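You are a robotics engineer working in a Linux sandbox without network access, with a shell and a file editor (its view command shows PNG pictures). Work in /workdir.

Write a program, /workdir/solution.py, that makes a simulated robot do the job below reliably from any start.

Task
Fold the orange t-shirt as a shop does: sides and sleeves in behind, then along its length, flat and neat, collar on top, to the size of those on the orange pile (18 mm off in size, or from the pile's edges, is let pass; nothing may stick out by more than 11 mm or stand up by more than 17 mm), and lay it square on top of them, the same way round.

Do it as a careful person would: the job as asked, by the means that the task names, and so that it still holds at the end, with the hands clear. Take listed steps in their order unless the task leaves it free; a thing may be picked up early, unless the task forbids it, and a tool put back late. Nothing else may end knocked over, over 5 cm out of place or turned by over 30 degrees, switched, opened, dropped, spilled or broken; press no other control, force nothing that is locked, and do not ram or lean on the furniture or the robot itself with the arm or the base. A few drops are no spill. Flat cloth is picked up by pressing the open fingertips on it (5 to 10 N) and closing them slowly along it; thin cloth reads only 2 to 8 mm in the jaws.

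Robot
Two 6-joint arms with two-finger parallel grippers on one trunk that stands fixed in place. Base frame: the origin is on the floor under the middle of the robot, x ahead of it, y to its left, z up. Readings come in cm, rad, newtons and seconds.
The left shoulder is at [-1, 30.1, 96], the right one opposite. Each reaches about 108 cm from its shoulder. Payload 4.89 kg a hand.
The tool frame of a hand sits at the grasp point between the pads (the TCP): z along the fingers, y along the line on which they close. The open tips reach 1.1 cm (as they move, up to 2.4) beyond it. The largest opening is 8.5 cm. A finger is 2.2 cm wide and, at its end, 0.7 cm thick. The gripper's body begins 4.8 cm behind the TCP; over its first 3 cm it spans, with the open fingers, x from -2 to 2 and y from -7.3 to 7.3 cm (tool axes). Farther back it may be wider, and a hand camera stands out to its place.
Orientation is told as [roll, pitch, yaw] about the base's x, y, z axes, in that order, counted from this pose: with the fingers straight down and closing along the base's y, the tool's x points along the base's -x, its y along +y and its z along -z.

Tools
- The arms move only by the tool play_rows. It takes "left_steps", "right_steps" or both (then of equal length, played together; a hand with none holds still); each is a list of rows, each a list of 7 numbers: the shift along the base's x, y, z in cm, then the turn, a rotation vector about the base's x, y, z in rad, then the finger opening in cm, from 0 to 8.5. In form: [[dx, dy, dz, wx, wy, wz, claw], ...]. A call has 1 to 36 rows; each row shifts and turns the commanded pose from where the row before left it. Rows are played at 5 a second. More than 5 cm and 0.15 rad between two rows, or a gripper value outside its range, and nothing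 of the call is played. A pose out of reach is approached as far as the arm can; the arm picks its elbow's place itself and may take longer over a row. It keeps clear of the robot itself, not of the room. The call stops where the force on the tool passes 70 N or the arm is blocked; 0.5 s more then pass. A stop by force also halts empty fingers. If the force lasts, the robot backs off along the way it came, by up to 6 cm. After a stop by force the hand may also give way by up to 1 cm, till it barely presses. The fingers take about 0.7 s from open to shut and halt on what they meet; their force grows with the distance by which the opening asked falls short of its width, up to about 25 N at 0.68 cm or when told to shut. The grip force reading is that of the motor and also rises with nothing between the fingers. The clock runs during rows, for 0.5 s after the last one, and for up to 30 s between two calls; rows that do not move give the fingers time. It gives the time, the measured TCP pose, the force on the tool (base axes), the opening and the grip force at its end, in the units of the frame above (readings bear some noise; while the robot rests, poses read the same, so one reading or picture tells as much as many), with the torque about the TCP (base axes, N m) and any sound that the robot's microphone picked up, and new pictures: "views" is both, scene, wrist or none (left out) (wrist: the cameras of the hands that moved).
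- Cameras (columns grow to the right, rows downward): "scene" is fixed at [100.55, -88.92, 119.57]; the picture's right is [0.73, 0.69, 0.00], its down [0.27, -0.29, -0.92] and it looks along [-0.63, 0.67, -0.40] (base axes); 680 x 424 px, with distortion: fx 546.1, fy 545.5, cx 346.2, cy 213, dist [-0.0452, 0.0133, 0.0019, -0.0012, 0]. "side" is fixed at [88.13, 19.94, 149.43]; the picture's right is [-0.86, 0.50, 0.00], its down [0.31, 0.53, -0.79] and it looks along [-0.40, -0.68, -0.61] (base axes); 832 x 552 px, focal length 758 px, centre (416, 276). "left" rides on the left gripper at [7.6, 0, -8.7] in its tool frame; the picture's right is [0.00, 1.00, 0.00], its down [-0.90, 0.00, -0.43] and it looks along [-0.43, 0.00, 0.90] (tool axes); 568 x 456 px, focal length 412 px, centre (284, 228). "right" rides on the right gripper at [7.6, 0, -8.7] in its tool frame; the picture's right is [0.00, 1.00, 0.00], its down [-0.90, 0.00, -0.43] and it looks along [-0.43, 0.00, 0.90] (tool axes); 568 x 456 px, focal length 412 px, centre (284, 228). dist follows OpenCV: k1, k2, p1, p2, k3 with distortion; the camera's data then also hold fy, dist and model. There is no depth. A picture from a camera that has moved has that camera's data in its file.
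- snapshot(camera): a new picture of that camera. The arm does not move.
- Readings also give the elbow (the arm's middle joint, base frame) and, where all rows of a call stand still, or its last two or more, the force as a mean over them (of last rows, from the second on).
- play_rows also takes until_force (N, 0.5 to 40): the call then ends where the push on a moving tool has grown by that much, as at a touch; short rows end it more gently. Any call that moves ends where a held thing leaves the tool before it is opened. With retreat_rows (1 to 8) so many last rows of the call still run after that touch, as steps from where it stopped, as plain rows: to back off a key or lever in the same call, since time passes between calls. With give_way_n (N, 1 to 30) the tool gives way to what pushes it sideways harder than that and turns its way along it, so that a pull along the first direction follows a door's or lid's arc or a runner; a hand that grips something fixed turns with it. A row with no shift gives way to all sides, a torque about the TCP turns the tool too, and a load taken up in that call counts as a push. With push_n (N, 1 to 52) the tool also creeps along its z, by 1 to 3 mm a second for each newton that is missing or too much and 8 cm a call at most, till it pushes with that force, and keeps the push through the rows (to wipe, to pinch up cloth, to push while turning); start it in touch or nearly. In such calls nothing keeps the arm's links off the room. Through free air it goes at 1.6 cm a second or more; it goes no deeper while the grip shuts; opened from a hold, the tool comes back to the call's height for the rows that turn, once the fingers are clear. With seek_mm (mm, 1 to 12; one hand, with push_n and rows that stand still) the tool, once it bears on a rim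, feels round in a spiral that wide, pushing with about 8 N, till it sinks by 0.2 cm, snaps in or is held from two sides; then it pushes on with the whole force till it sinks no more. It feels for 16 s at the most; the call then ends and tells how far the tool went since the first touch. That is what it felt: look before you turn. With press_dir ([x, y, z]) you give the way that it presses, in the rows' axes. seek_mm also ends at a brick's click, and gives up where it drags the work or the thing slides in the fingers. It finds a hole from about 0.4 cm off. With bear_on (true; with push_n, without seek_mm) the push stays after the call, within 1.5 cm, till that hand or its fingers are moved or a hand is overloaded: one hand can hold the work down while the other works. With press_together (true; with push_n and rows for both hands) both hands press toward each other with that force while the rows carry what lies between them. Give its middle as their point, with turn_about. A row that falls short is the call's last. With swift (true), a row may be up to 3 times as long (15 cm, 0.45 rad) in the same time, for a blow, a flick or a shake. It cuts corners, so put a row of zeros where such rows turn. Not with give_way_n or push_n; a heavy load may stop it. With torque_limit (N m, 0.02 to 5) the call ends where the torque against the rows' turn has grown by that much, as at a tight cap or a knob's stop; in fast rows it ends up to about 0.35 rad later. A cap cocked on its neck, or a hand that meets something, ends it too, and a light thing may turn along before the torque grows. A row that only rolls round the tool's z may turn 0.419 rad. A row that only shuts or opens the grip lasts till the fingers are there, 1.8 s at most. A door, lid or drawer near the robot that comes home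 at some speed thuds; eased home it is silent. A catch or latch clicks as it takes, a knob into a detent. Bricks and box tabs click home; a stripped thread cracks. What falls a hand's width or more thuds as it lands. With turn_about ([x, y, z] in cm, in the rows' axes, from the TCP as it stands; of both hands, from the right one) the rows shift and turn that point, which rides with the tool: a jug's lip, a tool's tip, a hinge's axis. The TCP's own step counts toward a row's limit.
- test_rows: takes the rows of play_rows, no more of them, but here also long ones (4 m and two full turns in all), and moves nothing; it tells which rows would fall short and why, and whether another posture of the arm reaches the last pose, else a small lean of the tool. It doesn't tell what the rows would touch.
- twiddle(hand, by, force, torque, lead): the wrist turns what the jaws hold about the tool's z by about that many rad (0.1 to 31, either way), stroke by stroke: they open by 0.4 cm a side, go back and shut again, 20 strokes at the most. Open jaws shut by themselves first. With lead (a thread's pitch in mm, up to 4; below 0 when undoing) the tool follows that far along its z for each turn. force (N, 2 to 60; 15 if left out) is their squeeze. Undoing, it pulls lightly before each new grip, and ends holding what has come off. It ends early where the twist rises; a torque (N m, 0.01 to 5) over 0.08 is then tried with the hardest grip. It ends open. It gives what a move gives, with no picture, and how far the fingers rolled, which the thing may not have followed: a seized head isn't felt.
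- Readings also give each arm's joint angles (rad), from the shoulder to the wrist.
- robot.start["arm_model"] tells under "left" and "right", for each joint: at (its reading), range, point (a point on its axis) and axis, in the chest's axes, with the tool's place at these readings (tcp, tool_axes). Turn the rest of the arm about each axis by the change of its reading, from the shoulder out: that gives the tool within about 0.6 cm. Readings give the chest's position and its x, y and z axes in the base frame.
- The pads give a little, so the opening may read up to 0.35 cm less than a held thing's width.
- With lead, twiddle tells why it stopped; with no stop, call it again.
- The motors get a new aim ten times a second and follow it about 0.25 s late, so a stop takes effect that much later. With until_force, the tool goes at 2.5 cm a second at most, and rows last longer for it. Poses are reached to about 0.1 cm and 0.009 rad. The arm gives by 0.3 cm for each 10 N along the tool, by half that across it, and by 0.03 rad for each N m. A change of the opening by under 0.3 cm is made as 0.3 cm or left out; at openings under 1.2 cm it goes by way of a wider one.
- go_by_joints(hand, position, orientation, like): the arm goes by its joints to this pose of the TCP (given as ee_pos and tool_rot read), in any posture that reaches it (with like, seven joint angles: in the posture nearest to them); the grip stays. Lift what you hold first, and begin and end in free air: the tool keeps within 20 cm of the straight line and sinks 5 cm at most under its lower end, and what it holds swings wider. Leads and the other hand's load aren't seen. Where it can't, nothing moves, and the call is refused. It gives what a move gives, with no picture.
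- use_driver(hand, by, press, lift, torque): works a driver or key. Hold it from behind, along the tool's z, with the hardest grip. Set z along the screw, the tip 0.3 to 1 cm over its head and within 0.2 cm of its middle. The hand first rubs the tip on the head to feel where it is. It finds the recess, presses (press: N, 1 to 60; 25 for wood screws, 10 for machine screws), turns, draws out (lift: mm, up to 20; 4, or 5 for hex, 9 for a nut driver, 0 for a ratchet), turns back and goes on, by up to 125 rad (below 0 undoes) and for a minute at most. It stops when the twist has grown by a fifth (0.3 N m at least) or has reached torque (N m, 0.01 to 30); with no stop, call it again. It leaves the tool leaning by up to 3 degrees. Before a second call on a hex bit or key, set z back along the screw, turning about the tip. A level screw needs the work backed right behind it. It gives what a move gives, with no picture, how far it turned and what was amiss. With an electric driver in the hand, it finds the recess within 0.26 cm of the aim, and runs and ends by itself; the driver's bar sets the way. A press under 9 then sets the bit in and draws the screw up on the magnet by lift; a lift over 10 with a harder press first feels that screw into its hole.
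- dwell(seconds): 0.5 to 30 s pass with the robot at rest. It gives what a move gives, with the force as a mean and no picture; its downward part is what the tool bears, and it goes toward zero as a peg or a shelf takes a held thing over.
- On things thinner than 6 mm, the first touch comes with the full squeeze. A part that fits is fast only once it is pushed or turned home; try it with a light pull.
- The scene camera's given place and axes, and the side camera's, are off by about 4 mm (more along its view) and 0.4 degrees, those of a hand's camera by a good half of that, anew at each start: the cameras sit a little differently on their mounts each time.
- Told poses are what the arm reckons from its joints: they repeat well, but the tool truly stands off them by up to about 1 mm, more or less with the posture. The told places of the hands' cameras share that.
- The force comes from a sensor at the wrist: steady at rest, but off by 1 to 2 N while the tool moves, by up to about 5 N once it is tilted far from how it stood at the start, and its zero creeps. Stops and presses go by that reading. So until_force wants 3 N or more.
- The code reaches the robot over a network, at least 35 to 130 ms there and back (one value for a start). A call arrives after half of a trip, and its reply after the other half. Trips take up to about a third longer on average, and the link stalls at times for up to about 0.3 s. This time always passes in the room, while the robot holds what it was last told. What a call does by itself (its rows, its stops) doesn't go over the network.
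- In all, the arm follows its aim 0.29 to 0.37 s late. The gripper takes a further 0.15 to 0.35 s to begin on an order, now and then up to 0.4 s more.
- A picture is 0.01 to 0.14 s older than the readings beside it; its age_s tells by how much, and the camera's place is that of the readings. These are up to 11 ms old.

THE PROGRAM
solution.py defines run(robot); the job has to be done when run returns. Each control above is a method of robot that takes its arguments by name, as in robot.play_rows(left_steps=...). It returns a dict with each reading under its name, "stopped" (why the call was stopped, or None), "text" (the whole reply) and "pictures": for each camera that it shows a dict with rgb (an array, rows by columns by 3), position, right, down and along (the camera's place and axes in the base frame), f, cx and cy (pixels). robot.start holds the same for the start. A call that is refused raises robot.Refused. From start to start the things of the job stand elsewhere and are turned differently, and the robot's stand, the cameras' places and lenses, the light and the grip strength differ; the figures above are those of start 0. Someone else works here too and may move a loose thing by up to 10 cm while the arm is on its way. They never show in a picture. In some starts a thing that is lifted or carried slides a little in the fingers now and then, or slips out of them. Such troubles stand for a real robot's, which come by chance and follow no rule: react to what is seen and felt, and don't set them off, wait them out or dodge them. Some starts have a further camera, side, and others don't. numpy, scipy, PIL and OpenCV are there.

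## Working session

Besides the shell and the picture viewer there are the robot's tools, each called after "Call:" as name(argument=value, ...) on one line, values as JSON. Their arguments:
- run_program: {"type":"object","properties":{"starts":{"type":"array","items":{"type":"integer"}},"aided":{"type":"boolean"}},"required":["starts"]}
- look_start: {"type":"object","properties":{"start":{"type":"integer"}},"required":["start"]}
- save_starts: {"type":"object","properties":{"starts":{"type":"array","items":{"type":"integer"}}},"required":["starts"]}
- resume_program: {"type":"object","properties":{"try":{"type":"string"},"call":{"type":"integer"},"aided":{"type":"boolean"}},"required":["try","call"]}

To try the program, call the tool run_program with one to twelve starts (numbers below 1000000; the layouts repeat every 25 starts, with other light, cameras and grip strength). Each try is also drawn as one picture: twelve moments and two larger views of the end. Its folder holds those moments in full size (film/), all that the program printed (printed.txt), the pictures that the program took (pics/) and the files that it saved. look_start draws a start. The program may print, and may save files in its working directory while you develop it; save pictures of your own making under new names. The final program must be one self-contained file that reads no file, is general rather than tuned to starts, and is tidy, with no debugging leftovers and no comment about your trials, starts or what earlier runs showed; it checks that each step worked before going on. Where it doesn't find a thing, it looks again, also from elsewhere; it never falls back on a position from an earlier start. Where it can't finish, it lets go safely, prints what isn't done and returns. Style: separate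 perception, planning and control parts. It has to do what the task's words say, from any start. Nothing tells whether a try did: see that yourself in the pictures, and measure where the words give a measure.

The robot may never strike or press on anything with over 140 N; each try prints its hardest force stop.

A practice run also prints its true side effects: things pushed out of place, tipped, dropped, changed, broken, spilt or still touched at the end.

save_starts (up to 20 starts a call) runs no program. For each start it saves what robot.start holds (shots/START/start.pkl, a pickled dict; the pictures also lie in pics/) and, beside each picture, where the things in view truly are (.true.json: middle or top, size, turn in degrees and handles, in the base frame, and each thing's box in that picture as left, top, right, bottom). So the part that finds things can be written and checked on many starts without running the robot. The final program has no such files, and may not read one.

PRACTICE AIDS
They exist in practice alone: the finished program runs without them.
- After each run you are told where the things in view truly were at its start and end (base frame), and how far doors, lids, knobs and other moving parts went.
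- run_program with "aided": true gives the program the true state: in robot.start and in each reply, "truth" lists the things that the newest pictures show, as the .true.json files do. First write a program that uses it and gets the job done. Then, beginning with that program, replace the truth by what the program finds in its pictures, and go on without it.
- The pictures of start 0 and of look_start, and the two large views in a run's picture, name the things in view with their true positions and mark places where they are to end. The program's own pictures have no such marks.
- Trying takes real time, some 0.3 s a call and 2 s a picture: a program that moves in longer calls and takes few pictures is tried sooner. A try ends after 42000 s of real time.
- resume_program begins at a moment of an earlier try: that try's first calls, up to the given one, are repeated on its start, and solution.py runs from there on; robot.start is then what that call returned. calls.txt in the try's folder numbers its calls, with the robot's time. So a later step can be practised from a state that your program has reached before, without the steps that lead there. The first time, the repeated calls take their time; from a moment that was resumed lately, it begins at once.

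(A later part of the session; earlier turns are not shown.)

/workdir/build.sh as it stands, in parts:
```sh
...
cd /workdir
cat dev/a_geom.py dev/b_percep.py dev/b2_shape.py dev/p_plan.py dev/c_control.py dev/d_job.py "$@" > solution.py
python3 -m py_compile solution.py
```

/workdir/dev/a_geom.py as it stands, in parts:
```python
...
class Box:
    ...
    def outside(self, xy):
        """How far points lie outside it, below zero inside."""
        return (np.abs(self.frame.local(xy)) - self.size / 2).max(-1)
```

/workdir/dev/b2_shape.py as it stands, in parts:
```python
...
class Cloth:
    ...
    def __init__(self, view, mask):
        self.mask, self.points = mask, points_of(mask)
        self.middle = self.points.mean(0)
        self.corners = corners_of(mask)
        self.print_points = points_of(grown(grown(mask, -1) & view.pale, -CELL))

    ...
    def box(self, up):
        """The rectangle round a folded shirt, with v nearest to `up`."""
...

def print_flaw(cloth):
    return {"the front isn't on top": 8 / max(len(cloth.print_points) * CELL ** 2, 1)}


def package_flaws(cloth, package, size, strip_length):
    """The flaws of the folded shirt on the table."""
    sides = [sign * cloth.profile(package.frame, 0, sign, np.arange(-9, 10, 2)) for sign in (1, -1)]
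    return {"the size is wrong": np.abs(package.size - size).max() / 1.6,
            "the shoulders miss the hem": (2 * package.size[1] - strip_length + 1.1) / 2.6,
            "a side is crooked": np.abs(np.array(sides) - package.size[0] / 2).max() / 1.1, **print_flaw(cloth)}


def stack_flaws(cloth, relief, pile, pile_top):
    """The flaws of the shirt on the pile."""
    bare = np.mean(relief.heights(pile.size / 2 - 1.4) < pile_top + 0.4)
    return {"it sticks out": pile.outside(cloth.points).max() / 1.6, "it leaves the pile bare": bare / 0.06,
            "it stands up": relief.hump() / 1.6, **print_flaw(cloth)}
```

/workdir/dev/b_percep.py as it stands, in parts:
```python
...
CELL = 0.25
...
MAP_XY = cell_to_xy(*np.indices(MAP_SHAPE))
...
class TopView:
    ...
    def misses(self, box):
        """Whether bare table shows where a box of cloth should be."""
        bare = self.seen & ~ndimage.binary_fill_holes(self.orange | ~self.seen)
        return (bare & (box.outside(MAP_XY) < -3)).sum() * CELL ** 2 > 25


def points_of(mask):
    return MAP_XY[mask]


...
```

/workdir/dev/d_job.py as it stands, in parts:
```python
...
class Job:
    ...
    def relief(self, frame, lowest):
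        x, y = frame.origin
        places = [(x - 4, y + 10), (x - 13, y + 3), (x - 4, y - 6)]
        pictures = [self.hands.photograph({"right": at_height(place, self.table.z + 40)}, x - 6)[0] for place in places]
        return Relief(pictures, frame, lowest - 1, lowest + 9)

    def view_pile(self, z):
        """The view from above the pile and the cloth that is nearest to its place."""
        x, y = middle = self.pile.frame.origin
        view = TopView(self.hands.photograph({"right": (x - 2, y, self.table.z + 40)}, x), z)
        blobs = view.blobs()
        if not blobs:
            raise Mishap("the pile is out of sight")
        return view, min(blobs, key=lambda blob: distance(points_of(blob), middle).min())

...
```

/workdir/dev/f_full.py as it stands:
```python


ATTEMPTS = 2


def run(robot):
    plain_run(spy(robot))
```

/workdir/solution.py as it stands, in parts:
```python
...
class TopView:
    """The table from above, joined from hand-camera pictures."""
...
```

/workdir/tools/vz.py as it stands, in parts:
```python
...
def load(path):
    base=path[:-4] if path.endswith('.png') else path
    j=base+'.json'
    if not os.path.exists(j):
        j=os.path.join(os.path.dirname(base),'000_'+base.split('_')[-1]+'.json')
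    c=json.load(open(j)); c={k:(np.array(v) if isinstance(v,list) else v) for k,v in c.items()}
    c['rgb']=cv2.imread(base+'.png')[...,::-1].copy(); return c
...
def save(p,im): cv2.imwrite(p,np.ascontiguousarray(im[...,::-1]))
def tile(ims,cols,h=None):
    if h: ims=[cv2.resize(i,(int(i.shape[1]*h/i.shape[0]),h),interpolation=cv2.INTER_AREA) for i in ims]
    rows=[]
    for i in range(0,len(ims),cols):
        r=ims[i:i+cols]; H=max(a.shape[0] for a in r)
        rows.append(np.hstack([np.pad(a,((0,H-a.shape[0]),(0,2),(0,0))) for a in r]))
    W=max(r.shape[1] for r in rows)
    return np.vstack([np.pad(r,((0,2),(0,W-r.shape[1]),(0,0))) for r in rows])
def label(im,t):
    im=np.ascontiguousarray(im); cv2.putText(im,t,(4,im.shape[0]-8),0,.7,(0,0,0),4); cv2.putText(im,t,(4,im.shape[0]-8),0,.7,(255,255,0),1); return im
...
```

View /workdir/view/m.jpg

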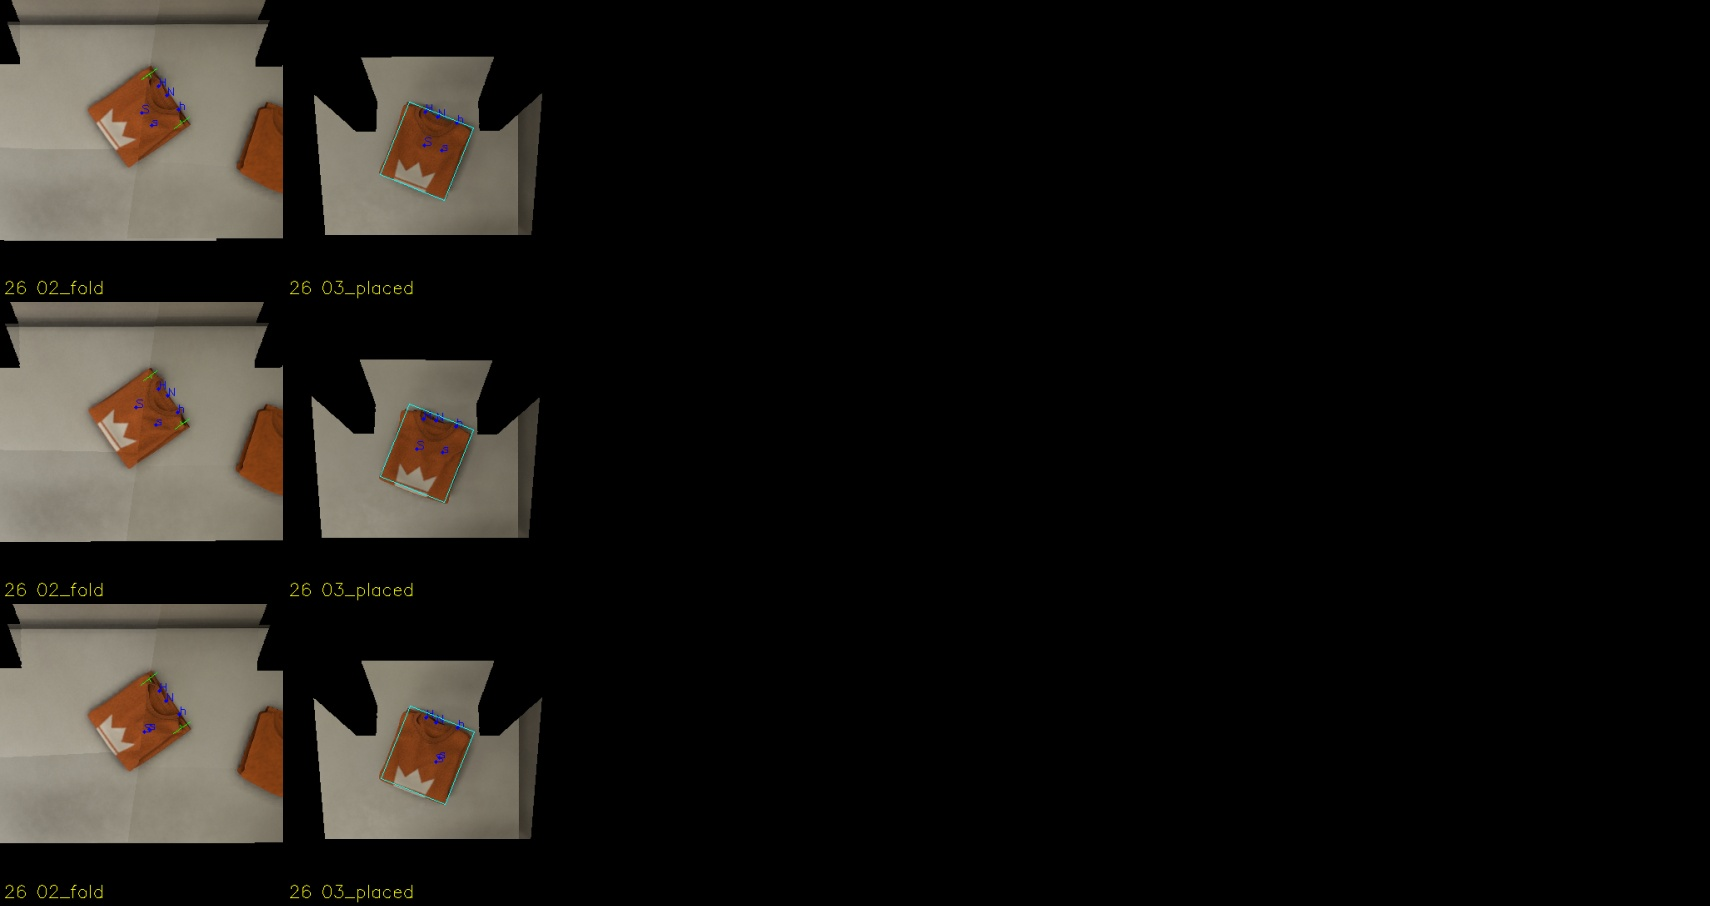

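```bash
cd /workdir && python3 - <<'E'
def sub(f,*pairs):
    s=open(f).read()
    for a,b in zip(pairs[::2],pairs[1::2]):
        assert a in s,(f,a); s=s.replace(a,b)
    open(f,'w').write(s)
sub('dev/b_percep.py','''        bare = self.seen & ~ndimage.binary_fill_holes(self.orange | ~self.seen)
        return (bare & (box.outside(MAP_XY) < -3)).sum() * CELL ** 2 > 25
''','''        return (self.seen & ~self.orange & (box.outside(MAP_XY) < -3)).sum() * CELL ** 2 > 25
''')
sub('dev/b2_shape.py','''def print_flaw(cloth):
    return {"the front isn't on top": 8 / max(len(cloth.print_points) * CELL ** 2, 1)}
''','''def print_flaw(cloth, box):
    shown = (cloth.pale & (box.outside(MAP_XY) < -2)).sum() * CELL ** 2
    return {"the front isn't on top": 8 / max(shown, 1)}
''',"/ 1.1, **print_flaw(cloth)}","/ 1.1, **print_flaw(cloth, package)}","/ 1.6, **print_flaw(cloth)}","/ 1.6, **print_flaw(cloth, pile)}",
"        self.mask, self.points = mask, points_of(mask)\n","        self.mask, self.points, self.pale = mask, points_of(mask), view.pale\n")
sub('dev/d_job.py',"self.table.z + 40)}, x - 6)[0]","self.table.z + 40)}, x + 6)[0]","self.table.z + 40)}, x), z)","self.table.z + 40)}, x + 5), z)")
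E
cat > /tmp/sub.py <<'E'
def sub(f,*pairs):
    s=open(f).read()
    for a,b in zip(pairs[::2],pairs[1::2]):
        assert a in s,(f,a); s=s.replace(a,b)
    open(f,'w').write(s)
E
./build.sh dev/x_debug.py dev/f_full.py && for k in 1 12; do python3 tools/mock.py $k; tail -22 /tmp/mock/m_start$k/log.txt | grep -v snap| cut -c1-200; done; ./build.sh dev/x_debug.py dev/f_survey.py
```

```text
The shirt lies folded on the pile.
ok 1 225 6
#122 [5s] t=204.6 n=29   L[52.7,-22.2,102.4] [0.0,-0.16,-1.96] F[0,0,np.int64(0)] o0.3 g40 R[46.0,-38.7,102.4] [-0.0,-0.16,1.18] F[0,0,np.int64(0)] o0.3 g40
#123 [5s] t=207.8 n=13   L[69.3,-28.8,82.6] [0.14,-0.23,-1.97] F[0,0,np.int64(6)] o0.3 g40 R[62.8,-45.5,82.7] [-0.0,-0.16,1.18] F[0,0,np.int64(6)] o0.3 g40
#124 [5s] t=209.6 n=6   L[69.3,-28.8,82.8] [0.14,-0.23,-1.97] F[0,0,np.int64(6)] o8.0 g0 R[62.8,-45.5,82.7] [-0.0,-0.16,1.18] F[0,0,np.int64(6)] o8.0 g0
#125 [5s] t=211.6 n=7   L[69.2,-28.7,91.8] [0.18,-0.25,-1.98] F[0,0,np.int64(0)] o8.0 g0 R[62.8,-45.5,91.7] [-0.0,-0.16,1.18] F[0,0,np.int64(0)] o8.0 g0
#126 [5s] t=216.2 n=20   L[44.0,41.5,118.4] [0.0,-0.0,0.0] F[0,0,np.int64(0)] o8.0 g0
#127 [5s] t=219.0 n=11   R[55.4,-24.4,116.4] [0.0,0.18,-0.0] F[0,0,np.int64(0)] o8.5 g0
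#129 [5s] t=220.4 n=4   R[46.1,-31.4,116.4] [0.0,0.03,0.0] F[0,0,np.int64(0)] o8.5 g0
#131 [5s] t=221.8 n=4   R[55.4,-40.4,116.4] [0.0,0.18,0.0] F[0,0,np.int64(0)] o8.5 g0
  RELIEF 3 top 80.3 hump 0.0 known 395 true top None
#133 [5s] t=223.0 n=3   R[57.6,-34.4,116.3] [0.0,0.24,0.0] F[0,0,np.int64(0)] o8.5 g0
  BOX [ 59.  -34.4] -22.1 [20.7 23.6]
    side 1 [10.0, 10.1, 10.1, 10.1, 10.0, 10.1, 10.1, 10.0, 10.0, 10.0, 10.0]
    side -1 [-10.2, -10.2, -10.2, -10.2, -10.2, -10.2, -10.2, -10.2, -10.2, -10.2, -10.2]
    end 1 [12.0, 12.1, 12.1, 12.1, 12.1, 12.0, 12.0]
    end -1 [-11.4, -11.4, -11.4, -11.5, -11.6, -11.6, -11.6]
  DEMAND 1.0 {'it sticks out': 0.2, 'it leaves the pile bare': 0.0, 'it stands up': 0.0, "the front isn't on top": 0.13}
PUTDOWN None
#135 [6s] t=224.6 n=5   L[44.0,41.5,118.4] [-0.0,-0.0,0.0] F[0,0,np.int64(0)] o8.0 g0 R[44.0,-27.5,118.4] [0.0,-0.0,0.0] F[0,0,np.int64(0)] o8.5 g0
The shirt lies folded on the pile.
ok 12 223 6
#122 [5s] t=201.6 n=23   L[67.5,-6.7,102.4] [0.0,-0.17,-1.13] F[0,0,np.int64(0)] o0.3 g40 R[74.9,-22.6,102.4] [-0.0,-0.17,2.01] F[0,0,np.int64(0)] o0.3 g40
#123 [5s] t=204.8 n=13   L[83.9,1.0,82.7] [0.0,-0.17,-1.13] F[0,0,np.int64(6)] o0.3 g40 R[91.2,-15.0,82.7] [-0.05,-0.16,2.01] F[0,0,np.int64(6)] o0.3 g40
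#124 [5s] t=206.6 n=6   L[83.9,1.0,82.7] [0.0,-0.17,-1.13] F[0,0,np.int64(6)] o8.0 g0 R[91.2,-15.0,82.7] [-0.05,-0.16,2.01] F[0,0,np.int64(6)] o8.0 g0
#125 [5s] t=208.6 n=7   L[83.9,1.0,91.7] [0.0,-0.17,-1.13] F[0,0,np.int64(0)] o8.0 g0 R[91.1,-15.0,91.7] [-0.1,-0.16,2.02] F[0,0,np.int64(0)] o8.0 g0
#126 [5s] t=212.8 n=18   L[44.0,56.0,118.4] [0.0,-0.0,-0.0] F[0,0,np.int64(0)] o8.0 g0
#127 [5s] t=216.8 n=17   R[69.8,-0.2,115.0] [0.0,0.05,0.0] F[0,0,np.int64(0)] o8.5 g0
#129 [5s] t=218.0 n=3   R[67.7,-7.2,116.4] [0.0,0.03,-0.0] F[0,0,np.int64(0)] o8.5 g0
#131 [5s] t=219.4 n=4   R[73.9,-16.2,115.8] [0.0,0.13,-0.0] F[0,0,np.int64(0)] o8.5 g0
  RELIEF 3 top 80.3 hump 0.0 known 395 true top None
#133 [5s] t=220.6 n=3   R[72.9,-10.2,115.2] [0.0,0.12,-0.0] F[0,0,np.int64(0)] o8.5 g0
  BOX [ 80.6 -10.2] 25.0 [20.9 23.4]
    side 1 [10.4, 10.5, 10.4, 10.3, 10.4, 10.3, 10.4, 10.3, 10.3, 10.3, 10.3]
    side -1 [-10.1, -10.0, -10.0, -10.0, -10.0, -9.9, -10.0, -9.9, -10.0, -9.9, -9.9]
    end 1 [11.8, 11.9, 11.8, 11.9, 12.0, 11.9, 11.8]
    end -1 [-11.7, -11.7, -11.8, -11.7, -11.6, -11.7, -11.7]
  DEMAND 1.0 {'it sticks out': 0.17, 'it leaves the pile bare': 0.0, 'it stands up': 0.0, "the front isn't on top": 0.13}
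PUTDOWN None
#135 [6s] t=222.8 n=8   L[44.0,56.0,118.4] [0.0,-0.0,0.0] F[0,0,np.int64(0)] o8.0 g0 R[44.0,-13.0,118.4] [0.0,-0.0,-0.0] F[0,0,np.int64(0)] o8.5 g0
```

Call:
run_program(starts=[100,101,102,103,104,105,106,107,108,109,110,111], aided=true)

```text
start 100: the program ran to its end; ended at 29 s after 19 calls; force stops 0; side effects: none; picture: runs/033_start100/film.png
truly, at the start (base frame, cm): orange t-shirt middle [75.2, -42.0, 77.5], its own corners (two of the hem, then the upper outer ends) [[67.1, -41.8, 74.2], [74.6, -39.8, 74.1], [77.1, -51.8, 74.1], [68.9, -34.9, 74.3]], the middle of its top edge [84.6, -47.0, 74.2], 17% lying open
truly, at the end (base frame, cm): orange t-shirt middle [75.2, -42.0, 77.5], its own corners (two of the hem, then the upper outer ends) [[67.1, -41.8, 74.2], [74.6, -39.8, 74.1], [77.1, -51.8, 74.1], [68.9, -34.9, 74.3]], the middle of its top edge [84.6, -47.0, 74.2], 17% lying open
MISHAP stopped in row 12 (left hand): the arm was blocked (arm near the other arm); the commanded pose is now the measured one
  RELIEF 1 top 77.03 hump 1.2 known 396 true top 86.8
  TRUEPILE [([75.8, -79.5], -78.0), ([76.9, -78.3], -80.0)]
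  PILE True [ 75.8 -80. ] -77.6 [21.2 23.5] top 77.03 Table(z=np.float64(74.02987566744748), near=np.float64(45.5), far=np.float64(116.75), left=np.float64(20.75))

start 101: the program ran to its end; ended at 29 s after 24 calls; force stops 0; side effects: none; picture: runs/033_start101/film.png
truly, at the start (base frame, cm): orange t-shirt middle [61.3, 6.3, 77.5], its own corners (two of the hem, then the upper outer ends) [[53.8, 9.5, 74.2], [61.6, 8.6, 74.1], [59.4, -3.6, 74.1], [58.1, 15.2, 74.3]], the middle of its top edge [68.2, -1.8, 74.2], 17% lying open; folded orange t-shirt middle [59.0, -34.4, 77.1], turned -112.0 degrees; folded orange t-shirt middle [60.0, -34.0, 75.0], turned -115.0 degrees
truly, at the end (base frame, cm): orange t-shirt middle [61.3, 6.3, 77.5], its own corners (two of the hem, then the upper outer ends) [[53.8, 9.5, 74.2], [61.6, 8.6, 74.1], [59.4, -3.6, 74.1], [58.1, 15.2, 74.3]], the middle of its top edge [68.2, -1.8, 74.2], 17% lying open; folded orange t-shirt middle [59.0, -34.4, 77.1], turned -112.0 degrees
  RELIEF 1 top 77.33 hump 1.0 known 420 true top 86.8
  TRUEPILE [([59.0, -34.4], -112.0), ([60.0, -34.0], -115.0)]
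  PILE True [ 58.5 -34.7] -111.8 [21.1 23.7] top 77.33 Table(z=np.float64(74.02987566744748), near=np.float64(25.75), far=np.float64(97.75), left=np.float64(65.5))
  LOOK 1 survey area 311

start 102: the program ran to its end; ended at 30 s after 24 calls; force stops 0; side effects: none; picture: runs/033_start102/film.png
truly, at the start (base frame, cm): orange t-shirt middle [52.3, 17.0, 77.5], its own corners (two of the hem, then the upper outer ends) [[44.3, 16.1, 74.2], [51.5, 19.1, 74.1], [55.5, 7.5, 74.1], [45.2, 23.2, 74.3]], the middle of its top edge [62.3, 13.3, 74.2], 17% lying open; folded orange t-shirt middle [55.5, -30.7, 77.1], turned -73.0 degrees; folded orange t-shirt middle [56.5, -29.4, 75.0], turned -75.0 degrees
truly, at the end (base frame, cm): orange t-shirt middle [52.3, 17.0, 77.5], its own corners (two of the hem, then the upper outer ends) [[44.3, 16.1, 74.2], [51.5, 19.1, 74.1], [55.5, 7.5, 74.1], [45.2, 23.2, 74.3]], the middle of its top edge [62.3, 13.3, 74.2], 17% lying open
  RELIEF 1 top 77.13 hump 0.9 known 436 true top 86.7
  TRUEPILE [([55.5, -30.7], -73.0), ([56.5, -29.4], -75.0)]
  PILE True [ 55.1 -31. ] -72.4 [21.3 23.7] top 77.13 Table(z=np.float64(74.02987566744748), near=np.float64(20.75), far=np.float64(91.75), left=np.float64(69.5))
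  LOOK 1 survey area 298

start 103: the program ran to its end; ended at 31 s after 24 calls; force stops 0; side effects: none; picture: runs/033_start103/film.png
truly, at the start (base frame, cm): orange t-shirt middle [63.6, -10.2, 77.5], its own corners (two of the hem, then the upper outer ends) [[55.7, -8.2, 74.2], [63.6, -7.9, 74.1], [63.2, -20.2, 74.1], [59.1, -1.9, 74.3]], the middle of its top edge [71.6, -17.2, 74.2], 17% lying open; folded orange t-shirt middle [57.2, -37.0, 77.1], turned -99.0 degrees; folded orange t-shirt middle [58.2, -37.4, 75.0], turned -101.0 degrees
truly, at the end (base frame, cm): orange t-shirt middle [63.6, -10.2, 77.5], its own corners (two of the hem, then the upper outer ends) [[55.7, -8.2, 74.2], [63.6, -7.9, 74.1], [63.2, -20.2, 74.1], [59.1, -1.9, 74.3]], the middle of its top edge [71.6, -17.2, 74.2], 17% lying open; folded orange t-shirt middle [57.2, -37.0, 77.1], turned -99.0 degrees
  RELIEF 1 top 77.54 hump 0.7 known 432 true top 86.8
  TRUEPILE [([57.2, -37.0], -99.0), ([58.2, -37.4], -101.0)]
  PILE True [ 57.2 -37.5] -98.4 [21.1 23.6] top 77.54 Table(z=np.float64(74.03987566744748), near=np.float64(31.0), far=np.float64(102.0), left=np.float64(55.0))
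  LOOK 1 survey area 313

start 104: the program ran to its end; ended at 29 s after 24 calls; force stops 0; side effects: none; picture: runs/033_start104/film.png
truly, at the start (base frame, cm): orange t-shirt middle [57.4, -4.6, 77.5], its own corners (two of the hem, then the upper outer ends) [[49.4, -3.3, 74.2], [57.1, -2.3, 74.1], [58.0, -14.6, 74.1], [52.1, 3.3, 74.3]], the middle of its top edge [66.1, -10.7, 74.2], 17% lying open; folded orange t-shirt middle [49.4, -38.6, 77.1], turned -85.0 degrees; folded orange t-shirt middle [50.7, -37.8, 75.0], turned -88.0 degrees
truly, at the end (base frame, cm): orange t-shirt middle [57.4, -4.6, 77.5], its own corners (two of the hem, then the upper outer ends) [[49.4, -3.3, 74.2], [57.1, -2.3, 74.1], [58.0, -14.6, 74.1], [52.1, 3.3, 74.3]], the middle of its top edge [66.1, -10.7, 74.2], 17% lying open; folded orange t-shirt middle [49.4, -38.6, 77.1], turned -85.0 degrees; folded orange t-shirt middle [50.7, -37.8, 75.0], turned -88.0 degrees
  RELIEF 1 top 77.52 hump 0.9 known 417 true top 86.8
  TRUEPILE [([49.4, -38.6], -85.0), ([50.7, -37.8], -88.0)]
  PILE True [ 49.2 -39. ] -85.8 [21.1 23.5] top 77.52 Table(z=np.float64(74.11987566744749), near=np.float64(21.0), far=np.float64(92.0), left=np.float64(60.0))
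  LOOK 1 survey area 304

start 105: the program ran to its end; ended at 29 s after 24 calls; force stops 0; side effects: none; picture: runs/033_start105/film.png
truly, at the start (base frame, cm): orange t-shirt middle [53.8, 8.0, 77.5], its own corners (two of the hem, then the upper outer ends) [[45.8, 8.1, 74.2], [53.3, 10.2, 74.1], [55.9, -1.8, 74.1], [47.5, 15.0, 74.3]], the middle of its top edge [63.3, 3.1, 74.2], 17% lying open; folded orange t-shirt middle [49.9, -28.7, 77.1], turned -80.0 degrees; folded orange t-shirt middle [51.1, -27.5, 75.0], turned -83.0 degrees
truly, at the end (base frame, cm): orange t-shirt middle [53.8, 8.0, 77.5], its own corners (two of the hem, then the upper outer ends) [[45.8, 8.1, 74.2], [53.3, 10.2, 74.1], [55.9, -1.8, 74.1], [47.5, 15.0, 74.3]], the middle of its top edge [63.3, 3.1, 74.2], 17% lying open; folded orange t-shirt middle [49.9, -28.7, 77.1], turned -80.0 degrees; folded orange t-shirt middle [51.1, -27.5, 75.0], turned -83.0 degrees
  RELIEF 1 top 77.45 hump 0.8 known 435 true top 86.7
  TRUEPILE [([49.9, -28.7], -80.0), ([51.1, -27.5], -83.0)]
  PILE True [ 49.7 -28.8] -80.8 [21.2 23.6] top 77.45 Table(z=np.float64(74.04987566744748), near=np.float64(21.0), far=np.float64(92.25), left=np.float64(64.5))
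  LOOK 1 survey area 288

start 106: the program ran to its end; ended at 31 s after 24 calls; force stops 0; side effects: none; picture: runs/033_start106/film.png
truly, at the start (base frame, cm): orange t-shirt middle [77.6, 9.5, 77.5], its own corners (two of the hem, then the upper outer ends) [[69.8, 7.4, 74.2], [76.5, 11.6, 74.1], [82.3, 0.7, 74.1], [69.5, 14.5, 74.3]], the middle of its top edge [88.0, 7.5, 74.2], 17% lying open; folded orange t-shirt middle [82.5, -29.9, 77.1], turned -84.0 degrees; folded orange t-shirt middle [83.8, -29.0, 75.0], turned -87.0 degrees
truly, at the end (base frame, cm): orange t-shirt middle [77.6, 9.5, 77.5], its own corners (two of the hem, then the upper outer ends) [[69.8, 7.4, 74.2], [76.5, 11.6, 74.1], [82.3, 0.7, 74.1], [69.5, 14.5, 74.3]], the middle of its top edge [88.0, 7.5, 74.2], 17% lying open
  RELIEF 1 top 77.56 hump 1.1 known 360 true top 86.8
  TRUEPILE [([82.5, -29.9], -84.0), ([83.8, -29.0], -87.0)]
  PILE True [ 82.4 -30. ] -83.2 [21.3 23.7] top 77.56 Table(z=np.float64(74.05987566744749), near=np.float64(45.75), far=np.float64(117.25), left=np.float64(69.75))
  LOOK 1 survey area 291

start 107: the program ran to its end; ended at 28 s after 24 calls; force stops 0; side effects: none; picture: runs/033_start107/film.png
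truly, at the start (base frame, cm): orange t-shirt middle [52.0, 10.2, 77.5], its own corners (two of the hem, then the upper outer ends) [[44.8, 13.8, 74.2], [52.5, 12.4, 74.1], [49.6, 0.5, 74.1], [49.4, 19.3, 74.3]], the middle of its top edge [58.4, 1.7, 74.2], 18% lying open; folded orange t-shirt middle [50.9, -16.0, 77.1], turned -117.0 degrees; folded orange t-shirt middle [51.9, -15.5, 75.0], turned -120.0 degrees
truly, at the end (base frame, cm): orange t-shirt middle [52.0, 10.2, 77.5], its own corners (two of the hem, then the upper outer ends) [[44.8, 13.8, 74.2], [52.5, 12.4, 74.1], [49.6, 0.5, 74.1], [49.4, 19.3, 74.3]], the middle of its top edge [58.4, 1.7, 74.2], 18% lying open; folded orange t-shirt middle [50.9, -16.0, 77.1], turned -117.0 degrees; folded orange t-shirt middle [51.9, -15.5, 75.0], turned -120.0 degrees
  RELIEF 1 top 77.52 hump 2.1 known 452 true top 86.8
  TRUEPILE [([50.9, -16.0], -117.0), ([51.9, -15.5], -120.0)]
  PILE True [ 50.6 -15.6] -116.6 [21.  23.7] top 77.52 Table(z=np.float64(74.01987566744748), near=np.float64(21.0), far=np.float64(92.0), left=np.float64(14.25))
  LOOK 1 survey area 286

start 108: the program ran to its end; ended at 30 s after 24 calls; force stops 0; side effects: none; picture: runs/033_start108/film.png
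truly, at the start (base frame, cm): orange t-shirt middle [53.0, 13.8, 77.5], its own corners (two of the hem, then the upper outer ends) [[45.4, 10.9, 74.2], [51.6, 15.7, 74.1], [58.5, 5.4, 74.1], [44.5, 18.0, 74.3]], the middle of its top edge [63.6, 12.8, 74.2], 17% lying open; folded orange t-shirt middle [41.6, -20.6, 77.1], turned -92.0 degrees; folded orange t-shirt middle [42.5, -20.5, 75.0], turned -95.0 degrees
truly, at the end (base frame, cm): orange t-shirt middle [53.0, 13.8, 77.5], its own corners (two of the hem, then the upper outer ends) [[45.4, 10.9, 74.2], [51.6, 15.7, 74.1], [58.5, 5.4, 74.1], [44.5, 18.0, 74.3]], the middle of its top edge [63.6, 12.8, 74.2], 17% lying open; folded orange t-shirt middle [41.6, -20.6, 77.1], turned -92.0 degrees; folded orange t-shirt middle [42.5, -20.5, 75.0], turned -95.0 degrees
  RELIEF 1 top 76.96 hump 0.6 known 430 true top 86.8
  TRUEPILE [([41.6, -20.6], -92.0), ([42.5, -20.5], -95.0)]
  PILE True [ 41.5 -20.6] -90.0 [20.8 23.5] top 76.96 Table(z=np.float64(74.05987566744749), near=np.float64(21.25), far=np.float64(92.75), left=np.float64(70.0))
  LOOK 1 survey area 291

start 109: the program ran to its end; ended at 28 s after 24 calls; force stops 0; side effects: none; picture: runs/033_start109/film.png
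truly, at the start (base frame, cm): orange t-shirt middle [61.1, 13.0, 77.5], its own corners (two of the hem, then the upper outer ends) [[53.0, 13.3, 74.2], [60.6, 15.3, 74.1], [62.9, 3.2, 74.1], [54.9, 20.2, 74.3]], the middle of its top edge [70.4, 8.0, 74.2], 17% lying open; folded orange t-shirt middle [65.1, -18.1, 77.1], turned -109.0 degrees; folded orange t-shirt middle [66.1, -18.0, 75.0], turned -111.0 degrees
truly, at the end (base frame, cm): orange t-shirt middle [61.1, 13.0, 77.5], its own corners (two of the hem, then the upper outer ends) [[53.0, 13.3, 74.2], [60.6, 15.3, 74.1], [62.9, 3.2, 74.1], [54.9, 20.2, 74.3]], the middle of its top edge [70.4, 8.0, 74.2], 17% lying open
  RELIEF 1 top 77.15 hump 0.9 known 431 true top 86.7
  TRUEPILE [([65.1, -18.1], -109.0), ([66.1, -18.0], -111.0)]
  PILE True [ 65.3 -18.4] -108.4 [21.1 23.8] top 77.15 Table(z=np.float64(74.04987566744748), near=np.float64(31.0), far=np.float64(102.25), left=np.float64(74.75))
  LOOK 1 survey area 299

start 110: the program ran to its end; ended at 28 s after 24 calls; force stops 0; side effects: none; picture: runs/033_start110/film.png
truly, at the start (base frame, cm): orange t-shirt middle [60.8, 2.9, 77.5], its own corners (two of the hem, then the upper outer ends) [[52.8, 2.2, 74.2], [60.0, 5.1, 74.1], [63.9, -6.6, 74.1], [53.8, 9.3, 74.3]], the middle of its top edge [70.7, -0.9, 74.2], 17% lying open; folded orange t-shirt middle [58.0, -24.1, 77.1], turned -68.0 degrees; folded orange t-shirt middle [58.8, -23.1, 75.0], turned -70.0 degrees
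truly, at the end (base frame, cm): orange t-shirt middle [60.8, 2.9, 77.5], its own corners (two of the hem, then the upper outer ends) [[52.8, 2.2, 74.2], [60.0, 5.1, 74.1], [63.9, -6.6, 74.1], [53.8, 9.3, 74.3]], the middle of its top edge [70.7, -0.9, 74.2], 17% lying open; folded orange t-shirt middle [58.0, -24.1, 77.1], turned -68.0 degrees
  RELIEF 1 top 77.12 hump 2.1 known 467 true top 86.6
  TRUEPILE [([58.0, -24.1], -68.0), ([58.8, -23.1], -70.0)]
  PILE True [ 57.8 -24.1] -67.7 [21.3 23.7] top 77.12 Table(z=np.float64(74.01987566744748), near=np.float64(30.5), far=np.float64(101.5), left=np.float64(64.25))
  LOOK 1 survey area 290

start 111: the program ran to its end; ended at 30 s after 24 calls; force stops 0; side effects: none; picture: runs/033_start111/film.png
truly, at the start (base frame, cm): orange t-shirt middle [63.2, 9.9, 77.5], its own corners (two of the hem, then the upper outer ends) [[55.3, 11.9, 74.2], [63.1, 12.3, 74.1], [62.9, -0.1, 74.1], [58.6, 18.2, 74.3]], the middle of its top edge [71.3, 3.1, 74.2], 17% lying open; folded orange t-shirt middle [56.5, -23.6, 77.1], turned -93.0 degrees; folded orange t-shirt middle [57.4, -23.6, 75.0], turned -95.0 degrees
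truly, at the end (base frame, cm): orange t-shirt middle [63.2, 9.9, 77.5], its own corners (two of the hem, then the upper outer ends) [[55.3, 11.9, 74.2], [63.1, 12.3, 74.1], [62.9, -0.1, 74.1], [58.6, 18.2, 74.3]], the middle of its top edge [71.3, 3.1, 74.2], 17% lying open; folded orange t-shirt middle [56.5, -23.6, 77.1], turned -93.0 degrees
  RELIEF 1 top 77.27 hump 0.6 known 431 true top 86.8
  TRUEPILE [([56.5, -23.6], -93.0), ([57.4, -23.6], -95.0)]
  PILE True [ 56.3 -23.9] -92.2 [21.  23.6] top 77.27 Table(z=np.float64(74.06987566744748), near=np.float64(30.5), far=np.float64(102.25), left=np.float64(64.5))
  LOOK 1 survey area 296
```

```bash
cd /workdir && tail -8 runs/033_start100/log.txt | cut -c1-330; grep -h "truth.*placed" runs/02[0-2]_start26/log.txt | cut -c1-400; grep -h "truth 2 fold" runs/02[0-2]_start26/log.txt | cut -c1-400; sed -n 1,30p runs/033_start101/log.txt | cut -c1-250; python3 - <<'E'
import sys,glob; sys.path.insert(0,'tools'); sys.path.insert(0,'.')
from vz import *
import solution as S
ims=[label(cv2.imread(f)[...,::-1],f[14:17]) for f in sorted(glob.glob('runs/033*/relief01*'))]
a=tile(ims,4,190)
fs=[f for f in sorted(glob.glob('runs/033_start107/pics/*.png')) if '000' not in f][:4]
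v=S.TopView([load(f) for f in fs],74.5)
save('view/m.jpg',tile([a,v.rgb],1))
E
```

```text
#15 snap right
  RELIEF 1 top 77.03 hump 1.2 known 396 true top 86.8
#16 [18s] t=22.6 n=3   R[69.2,-80.7,115.2] [-0.0,0.12,-0.0] F[0.3,-0.2,0.2] o8.52 g0.2
#17 snap right
  TRUEPILE [([75.8, -79.5], -78.0), ([76.9, -78.3], -80.0)]
  PILE True [ 75.8 -80. ] -77.6 [21.2 23.5] top 77.03 Table(z=np.float64(74.02987566744748), near=np.float64(45.5), far=np.float64(116.75), left=np.float64(20.75))
#18 [20s] t=25.5 n=12  stopped in row 12 (left hand): the arm was blocked (arm near the other arm); the commanded pose is now the measured one L[41.9,-19.6,115.7] [0.01,-0.1,0.0] F[-0.3,-0.5,-0.5] o8.52 g0.1 R[67.1,-61.6,121.5] [0.0,0.28,-0.0] F[-0.3,-0.6,1.2] o8.52 g0.1 left hand out of reach, approached as far as the arm can: 
#19 [23s] t=29.1 n=15   L[44.0,38.1,118.5] [-0.0,-0.0,0.0] F[-0.3,-1.0,-0.1] o8.52 g0.0 R[44.1,-62.6,118.4] [0.0,0.0,-0.0] F[0.0,-0.1,0.0] o8.52 g0.0
  truth 3 placed {'own_corners': [[70.5, -34.0, 79.3], [67.3, -43.6, 79.2], [60.4, -33.7, 79.3], [58.9, -39.1, 80.1]], 'neck': [69.0, -37.7, 79.2], 'top_z': 82.1, 'lies_open': 0.28, 'corners': [[44.7, -40.2, 80.0], [64.9, -48.1, 79.5], [73.7, -28.7, 79.4], [52.4, -20.2, 79.1]]}
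  truth 3 placed {'own_corners': [[68.9, -33.4, 79.5], [66.8, -43.3, 79.2], [60.0, -31.6, 79.3], [59.1, -39.3, 79.3]], 'neck': [68.6, -37.3, 79.0], 'top_z': 81.3, 'lies_open': 0.28, 'corners': [[43.8, -40.5, 79.1], [64.5, -47.9, 78.6], [72.2, -28.1, 78.8], [51.5, -20.3, 79.8]]}
  truth 3 placed {'own_corners': [[70.0, -33.9, 80.2], [67.1, -43.6, 78.8], [56.8, -37.1, 78.9], [58.1, -37.9, 80.8]], 'neck': [68.6, -37.1, 79.6], 'top_z': 82.8, 'lies_open': 0.28, 'corners': [[44.2, -39.7, 79.9], [64.0, -47.5, 79.5], [73.0, -28.6, 79.2], [51.9, -19.8, 78.7]]}
  truth 2 fold {'own_corners': [[78.2, 1.9, 75.1], [71.2, -4.0, 75.1], [70.3, 7.0, 75.2], [66.6, 4.0, 76.1]], 'neck': [75.6, -0.5, 74.7], 'top_z': 78.0, 'lies_open': 0.29, 'corners': [[54.2, 11.0, 75.9], [66.9, -7.6, 74.2], [84.7, 4.2, 74.2], [71.7, 23.4, 74.9]]}
  truth 2 fold {'own_corners': [[78.1, 1.8, 75.1], [71.1, -4.0, 74.9], [72.6, 8.4, 74.9], [67.2, 2.6, 75.4]], 'neck': [76.1, -1.0, 74.8], 'top_z': 77.1, 'lies_open': 0.28, 'corners': [[54.4, 10.6, 75.0], [66.9, -7.6, 74.2], [84.8, 4.1, 74.2], [72.0, 22.9, 75.7]]}
  truth 2 fold {'own_corners': [[78.1, 2.0, 75.1], [71.0, -4.0, 75.1], [65.8, 6.4, 74.7], [66.4, 4.9, 76.7]], 'neck': [75.1, -0.1, 74.9], 'top_z': 78.2, 'lies_open': 0.29, 'corners': [[54.2, 11.0, 76.2], [66.9, -7.5, 74.2], [84.6, 4.4, 74.2], [71.3, 23.7, 74.7]]}
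#1 [2s] t=2.7 n=10   L[42.7,21.2,131.3] [-0.0,0.29,0.0] F[-0.2,0.0,-0.8] o8.51 g0.0 R[42.7,-28.9,131.2] [-0.0,0.29,0.0] F[0.8,0.2,0.3] o8.51 g0.0
#2 snap left
#3 snap right
#4 [3s] t=4.4 n=4   L[41.8,21.3,131.4] [0.0,-0.07,-0.0] F[0.5,-0.1,-0.2] o8.51 g0.0 R[41.8,-28.8,131.5] [0.0,-0.07,0.0] F[0.2,-0.1,0.5] o8.51 g0.0
#5 snap left
#6 snap right
#7 [7s] t=7.8 n=12   L[51.0,28.5,86.3] [0.0,0.0,-0.0] F[0.2,0.3,-0.1] o8.51 g0.0
#8 [10s] t=12.9 n=36 {'until_force': 4.0} stopped in row 22 (left hand): the force on the tool changed by as much as was asked; the commanded pose now lies on the row's line, as far along as the tool got L[51.0,28.5,76.3] [0.0,0.0,-0.0] F[0.6,0.3,0.9
#9 [11s] t=15.2 n=8   L[51.0,28.5,106.5] [0.0,0.0,-0.0] F[-0.2,-0.1,-0.2] o3.03 g0.0
#10 [13s] t=17.1 n=6   R[55.4,-25.0,116.4] [-0.0,0.18,-0.0] F[0.0,0.1,0.5] o8.51 g0.1
#11 snap right
#12 [14s] t=18.7 n=4   R[46.0,-32.0,116.4] [0.0,0.03,0.0] F[0.2,-0.1,0.9] o8.51 g0.1
#13 snap right
#14 [15s] t=20.3 n=4   R[55.3,-41.1,116.4] [0.0,0.18,0.0] F[0.2,0.2,0.5] o8.51 g0.1
#15 snap right
  RELIEF 1 top 77.33 hump 1.0 known 420 true top 86.8
#16 [18s] t=22.5 n=3   R[57.5,-35.0,116.4] [-0.0,0.24,-0.0] F[0.0,0.3,0.6] o8.51 g0.0
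#17 snap right
  TRUEPILE [([59.0, -34.4], -112.0), ([60.0, -34.0], -115.0)]
  PILE True [ 58.5 -34.7] -111.8 [21.1 23.7] top 77.33 Table(z=np.float64(74.02987566744748), near=np.float64(25.75), far=np.float64(97.75), left=np.float64(65.5))
#18 [20s] t=24.9 n=8   L[60.0,21.3,124.2] [0.0,0.43,0.0] F[-0.5,0.7,-0.4] o8.47 g0.1 R[56.9,-8.7,123.6] [0.0,0.37,0.0] F[0.5,0.4,0.6] o8.51 g0.1
#19 snap left
#20 snap right
#21 [22s] t=26.3 n=3   L[59.4,21.3,124.4] [-0.0,0.17,0.0] F[0.8,-0.2,0.3] o8.47 g0.1 R[59.4,-8.8,124.5] [0.0,0.17,-0.0] F[-0.1,0.4,0.7] o8.51 g0.0
#22 snap left
#23 snap right
  truth 1 survey {'own_corners': [[53.8, 9.5, 74.2], [61.6, 8.6, 74.1], [59.4, -3.6, 74.1], [58.1, 15.2, 74.3]], 'neck': [68.2, -1.8, 74.2], 'top_z': 86.8, 'lies_open': 0.17, 'corners': [[53.4, 16.4, 74.4], [58.6, -4.7, 74.3], [68.8, -3.2, 74.7], [66
  LOOK 1 survey area 311
PUTDOWN None
#24 [24s] t=29.1 n=9   L[43.9,39.2,118.4] [0.0,0.0,0.0] F[0.5,-0.8,-0.3] o8.47 g0.0 R[43.9,-36.7,118.4] [0.0,-0.0,-0.0] F[0.1,0.1,0.5] o8.51 g0.1
```

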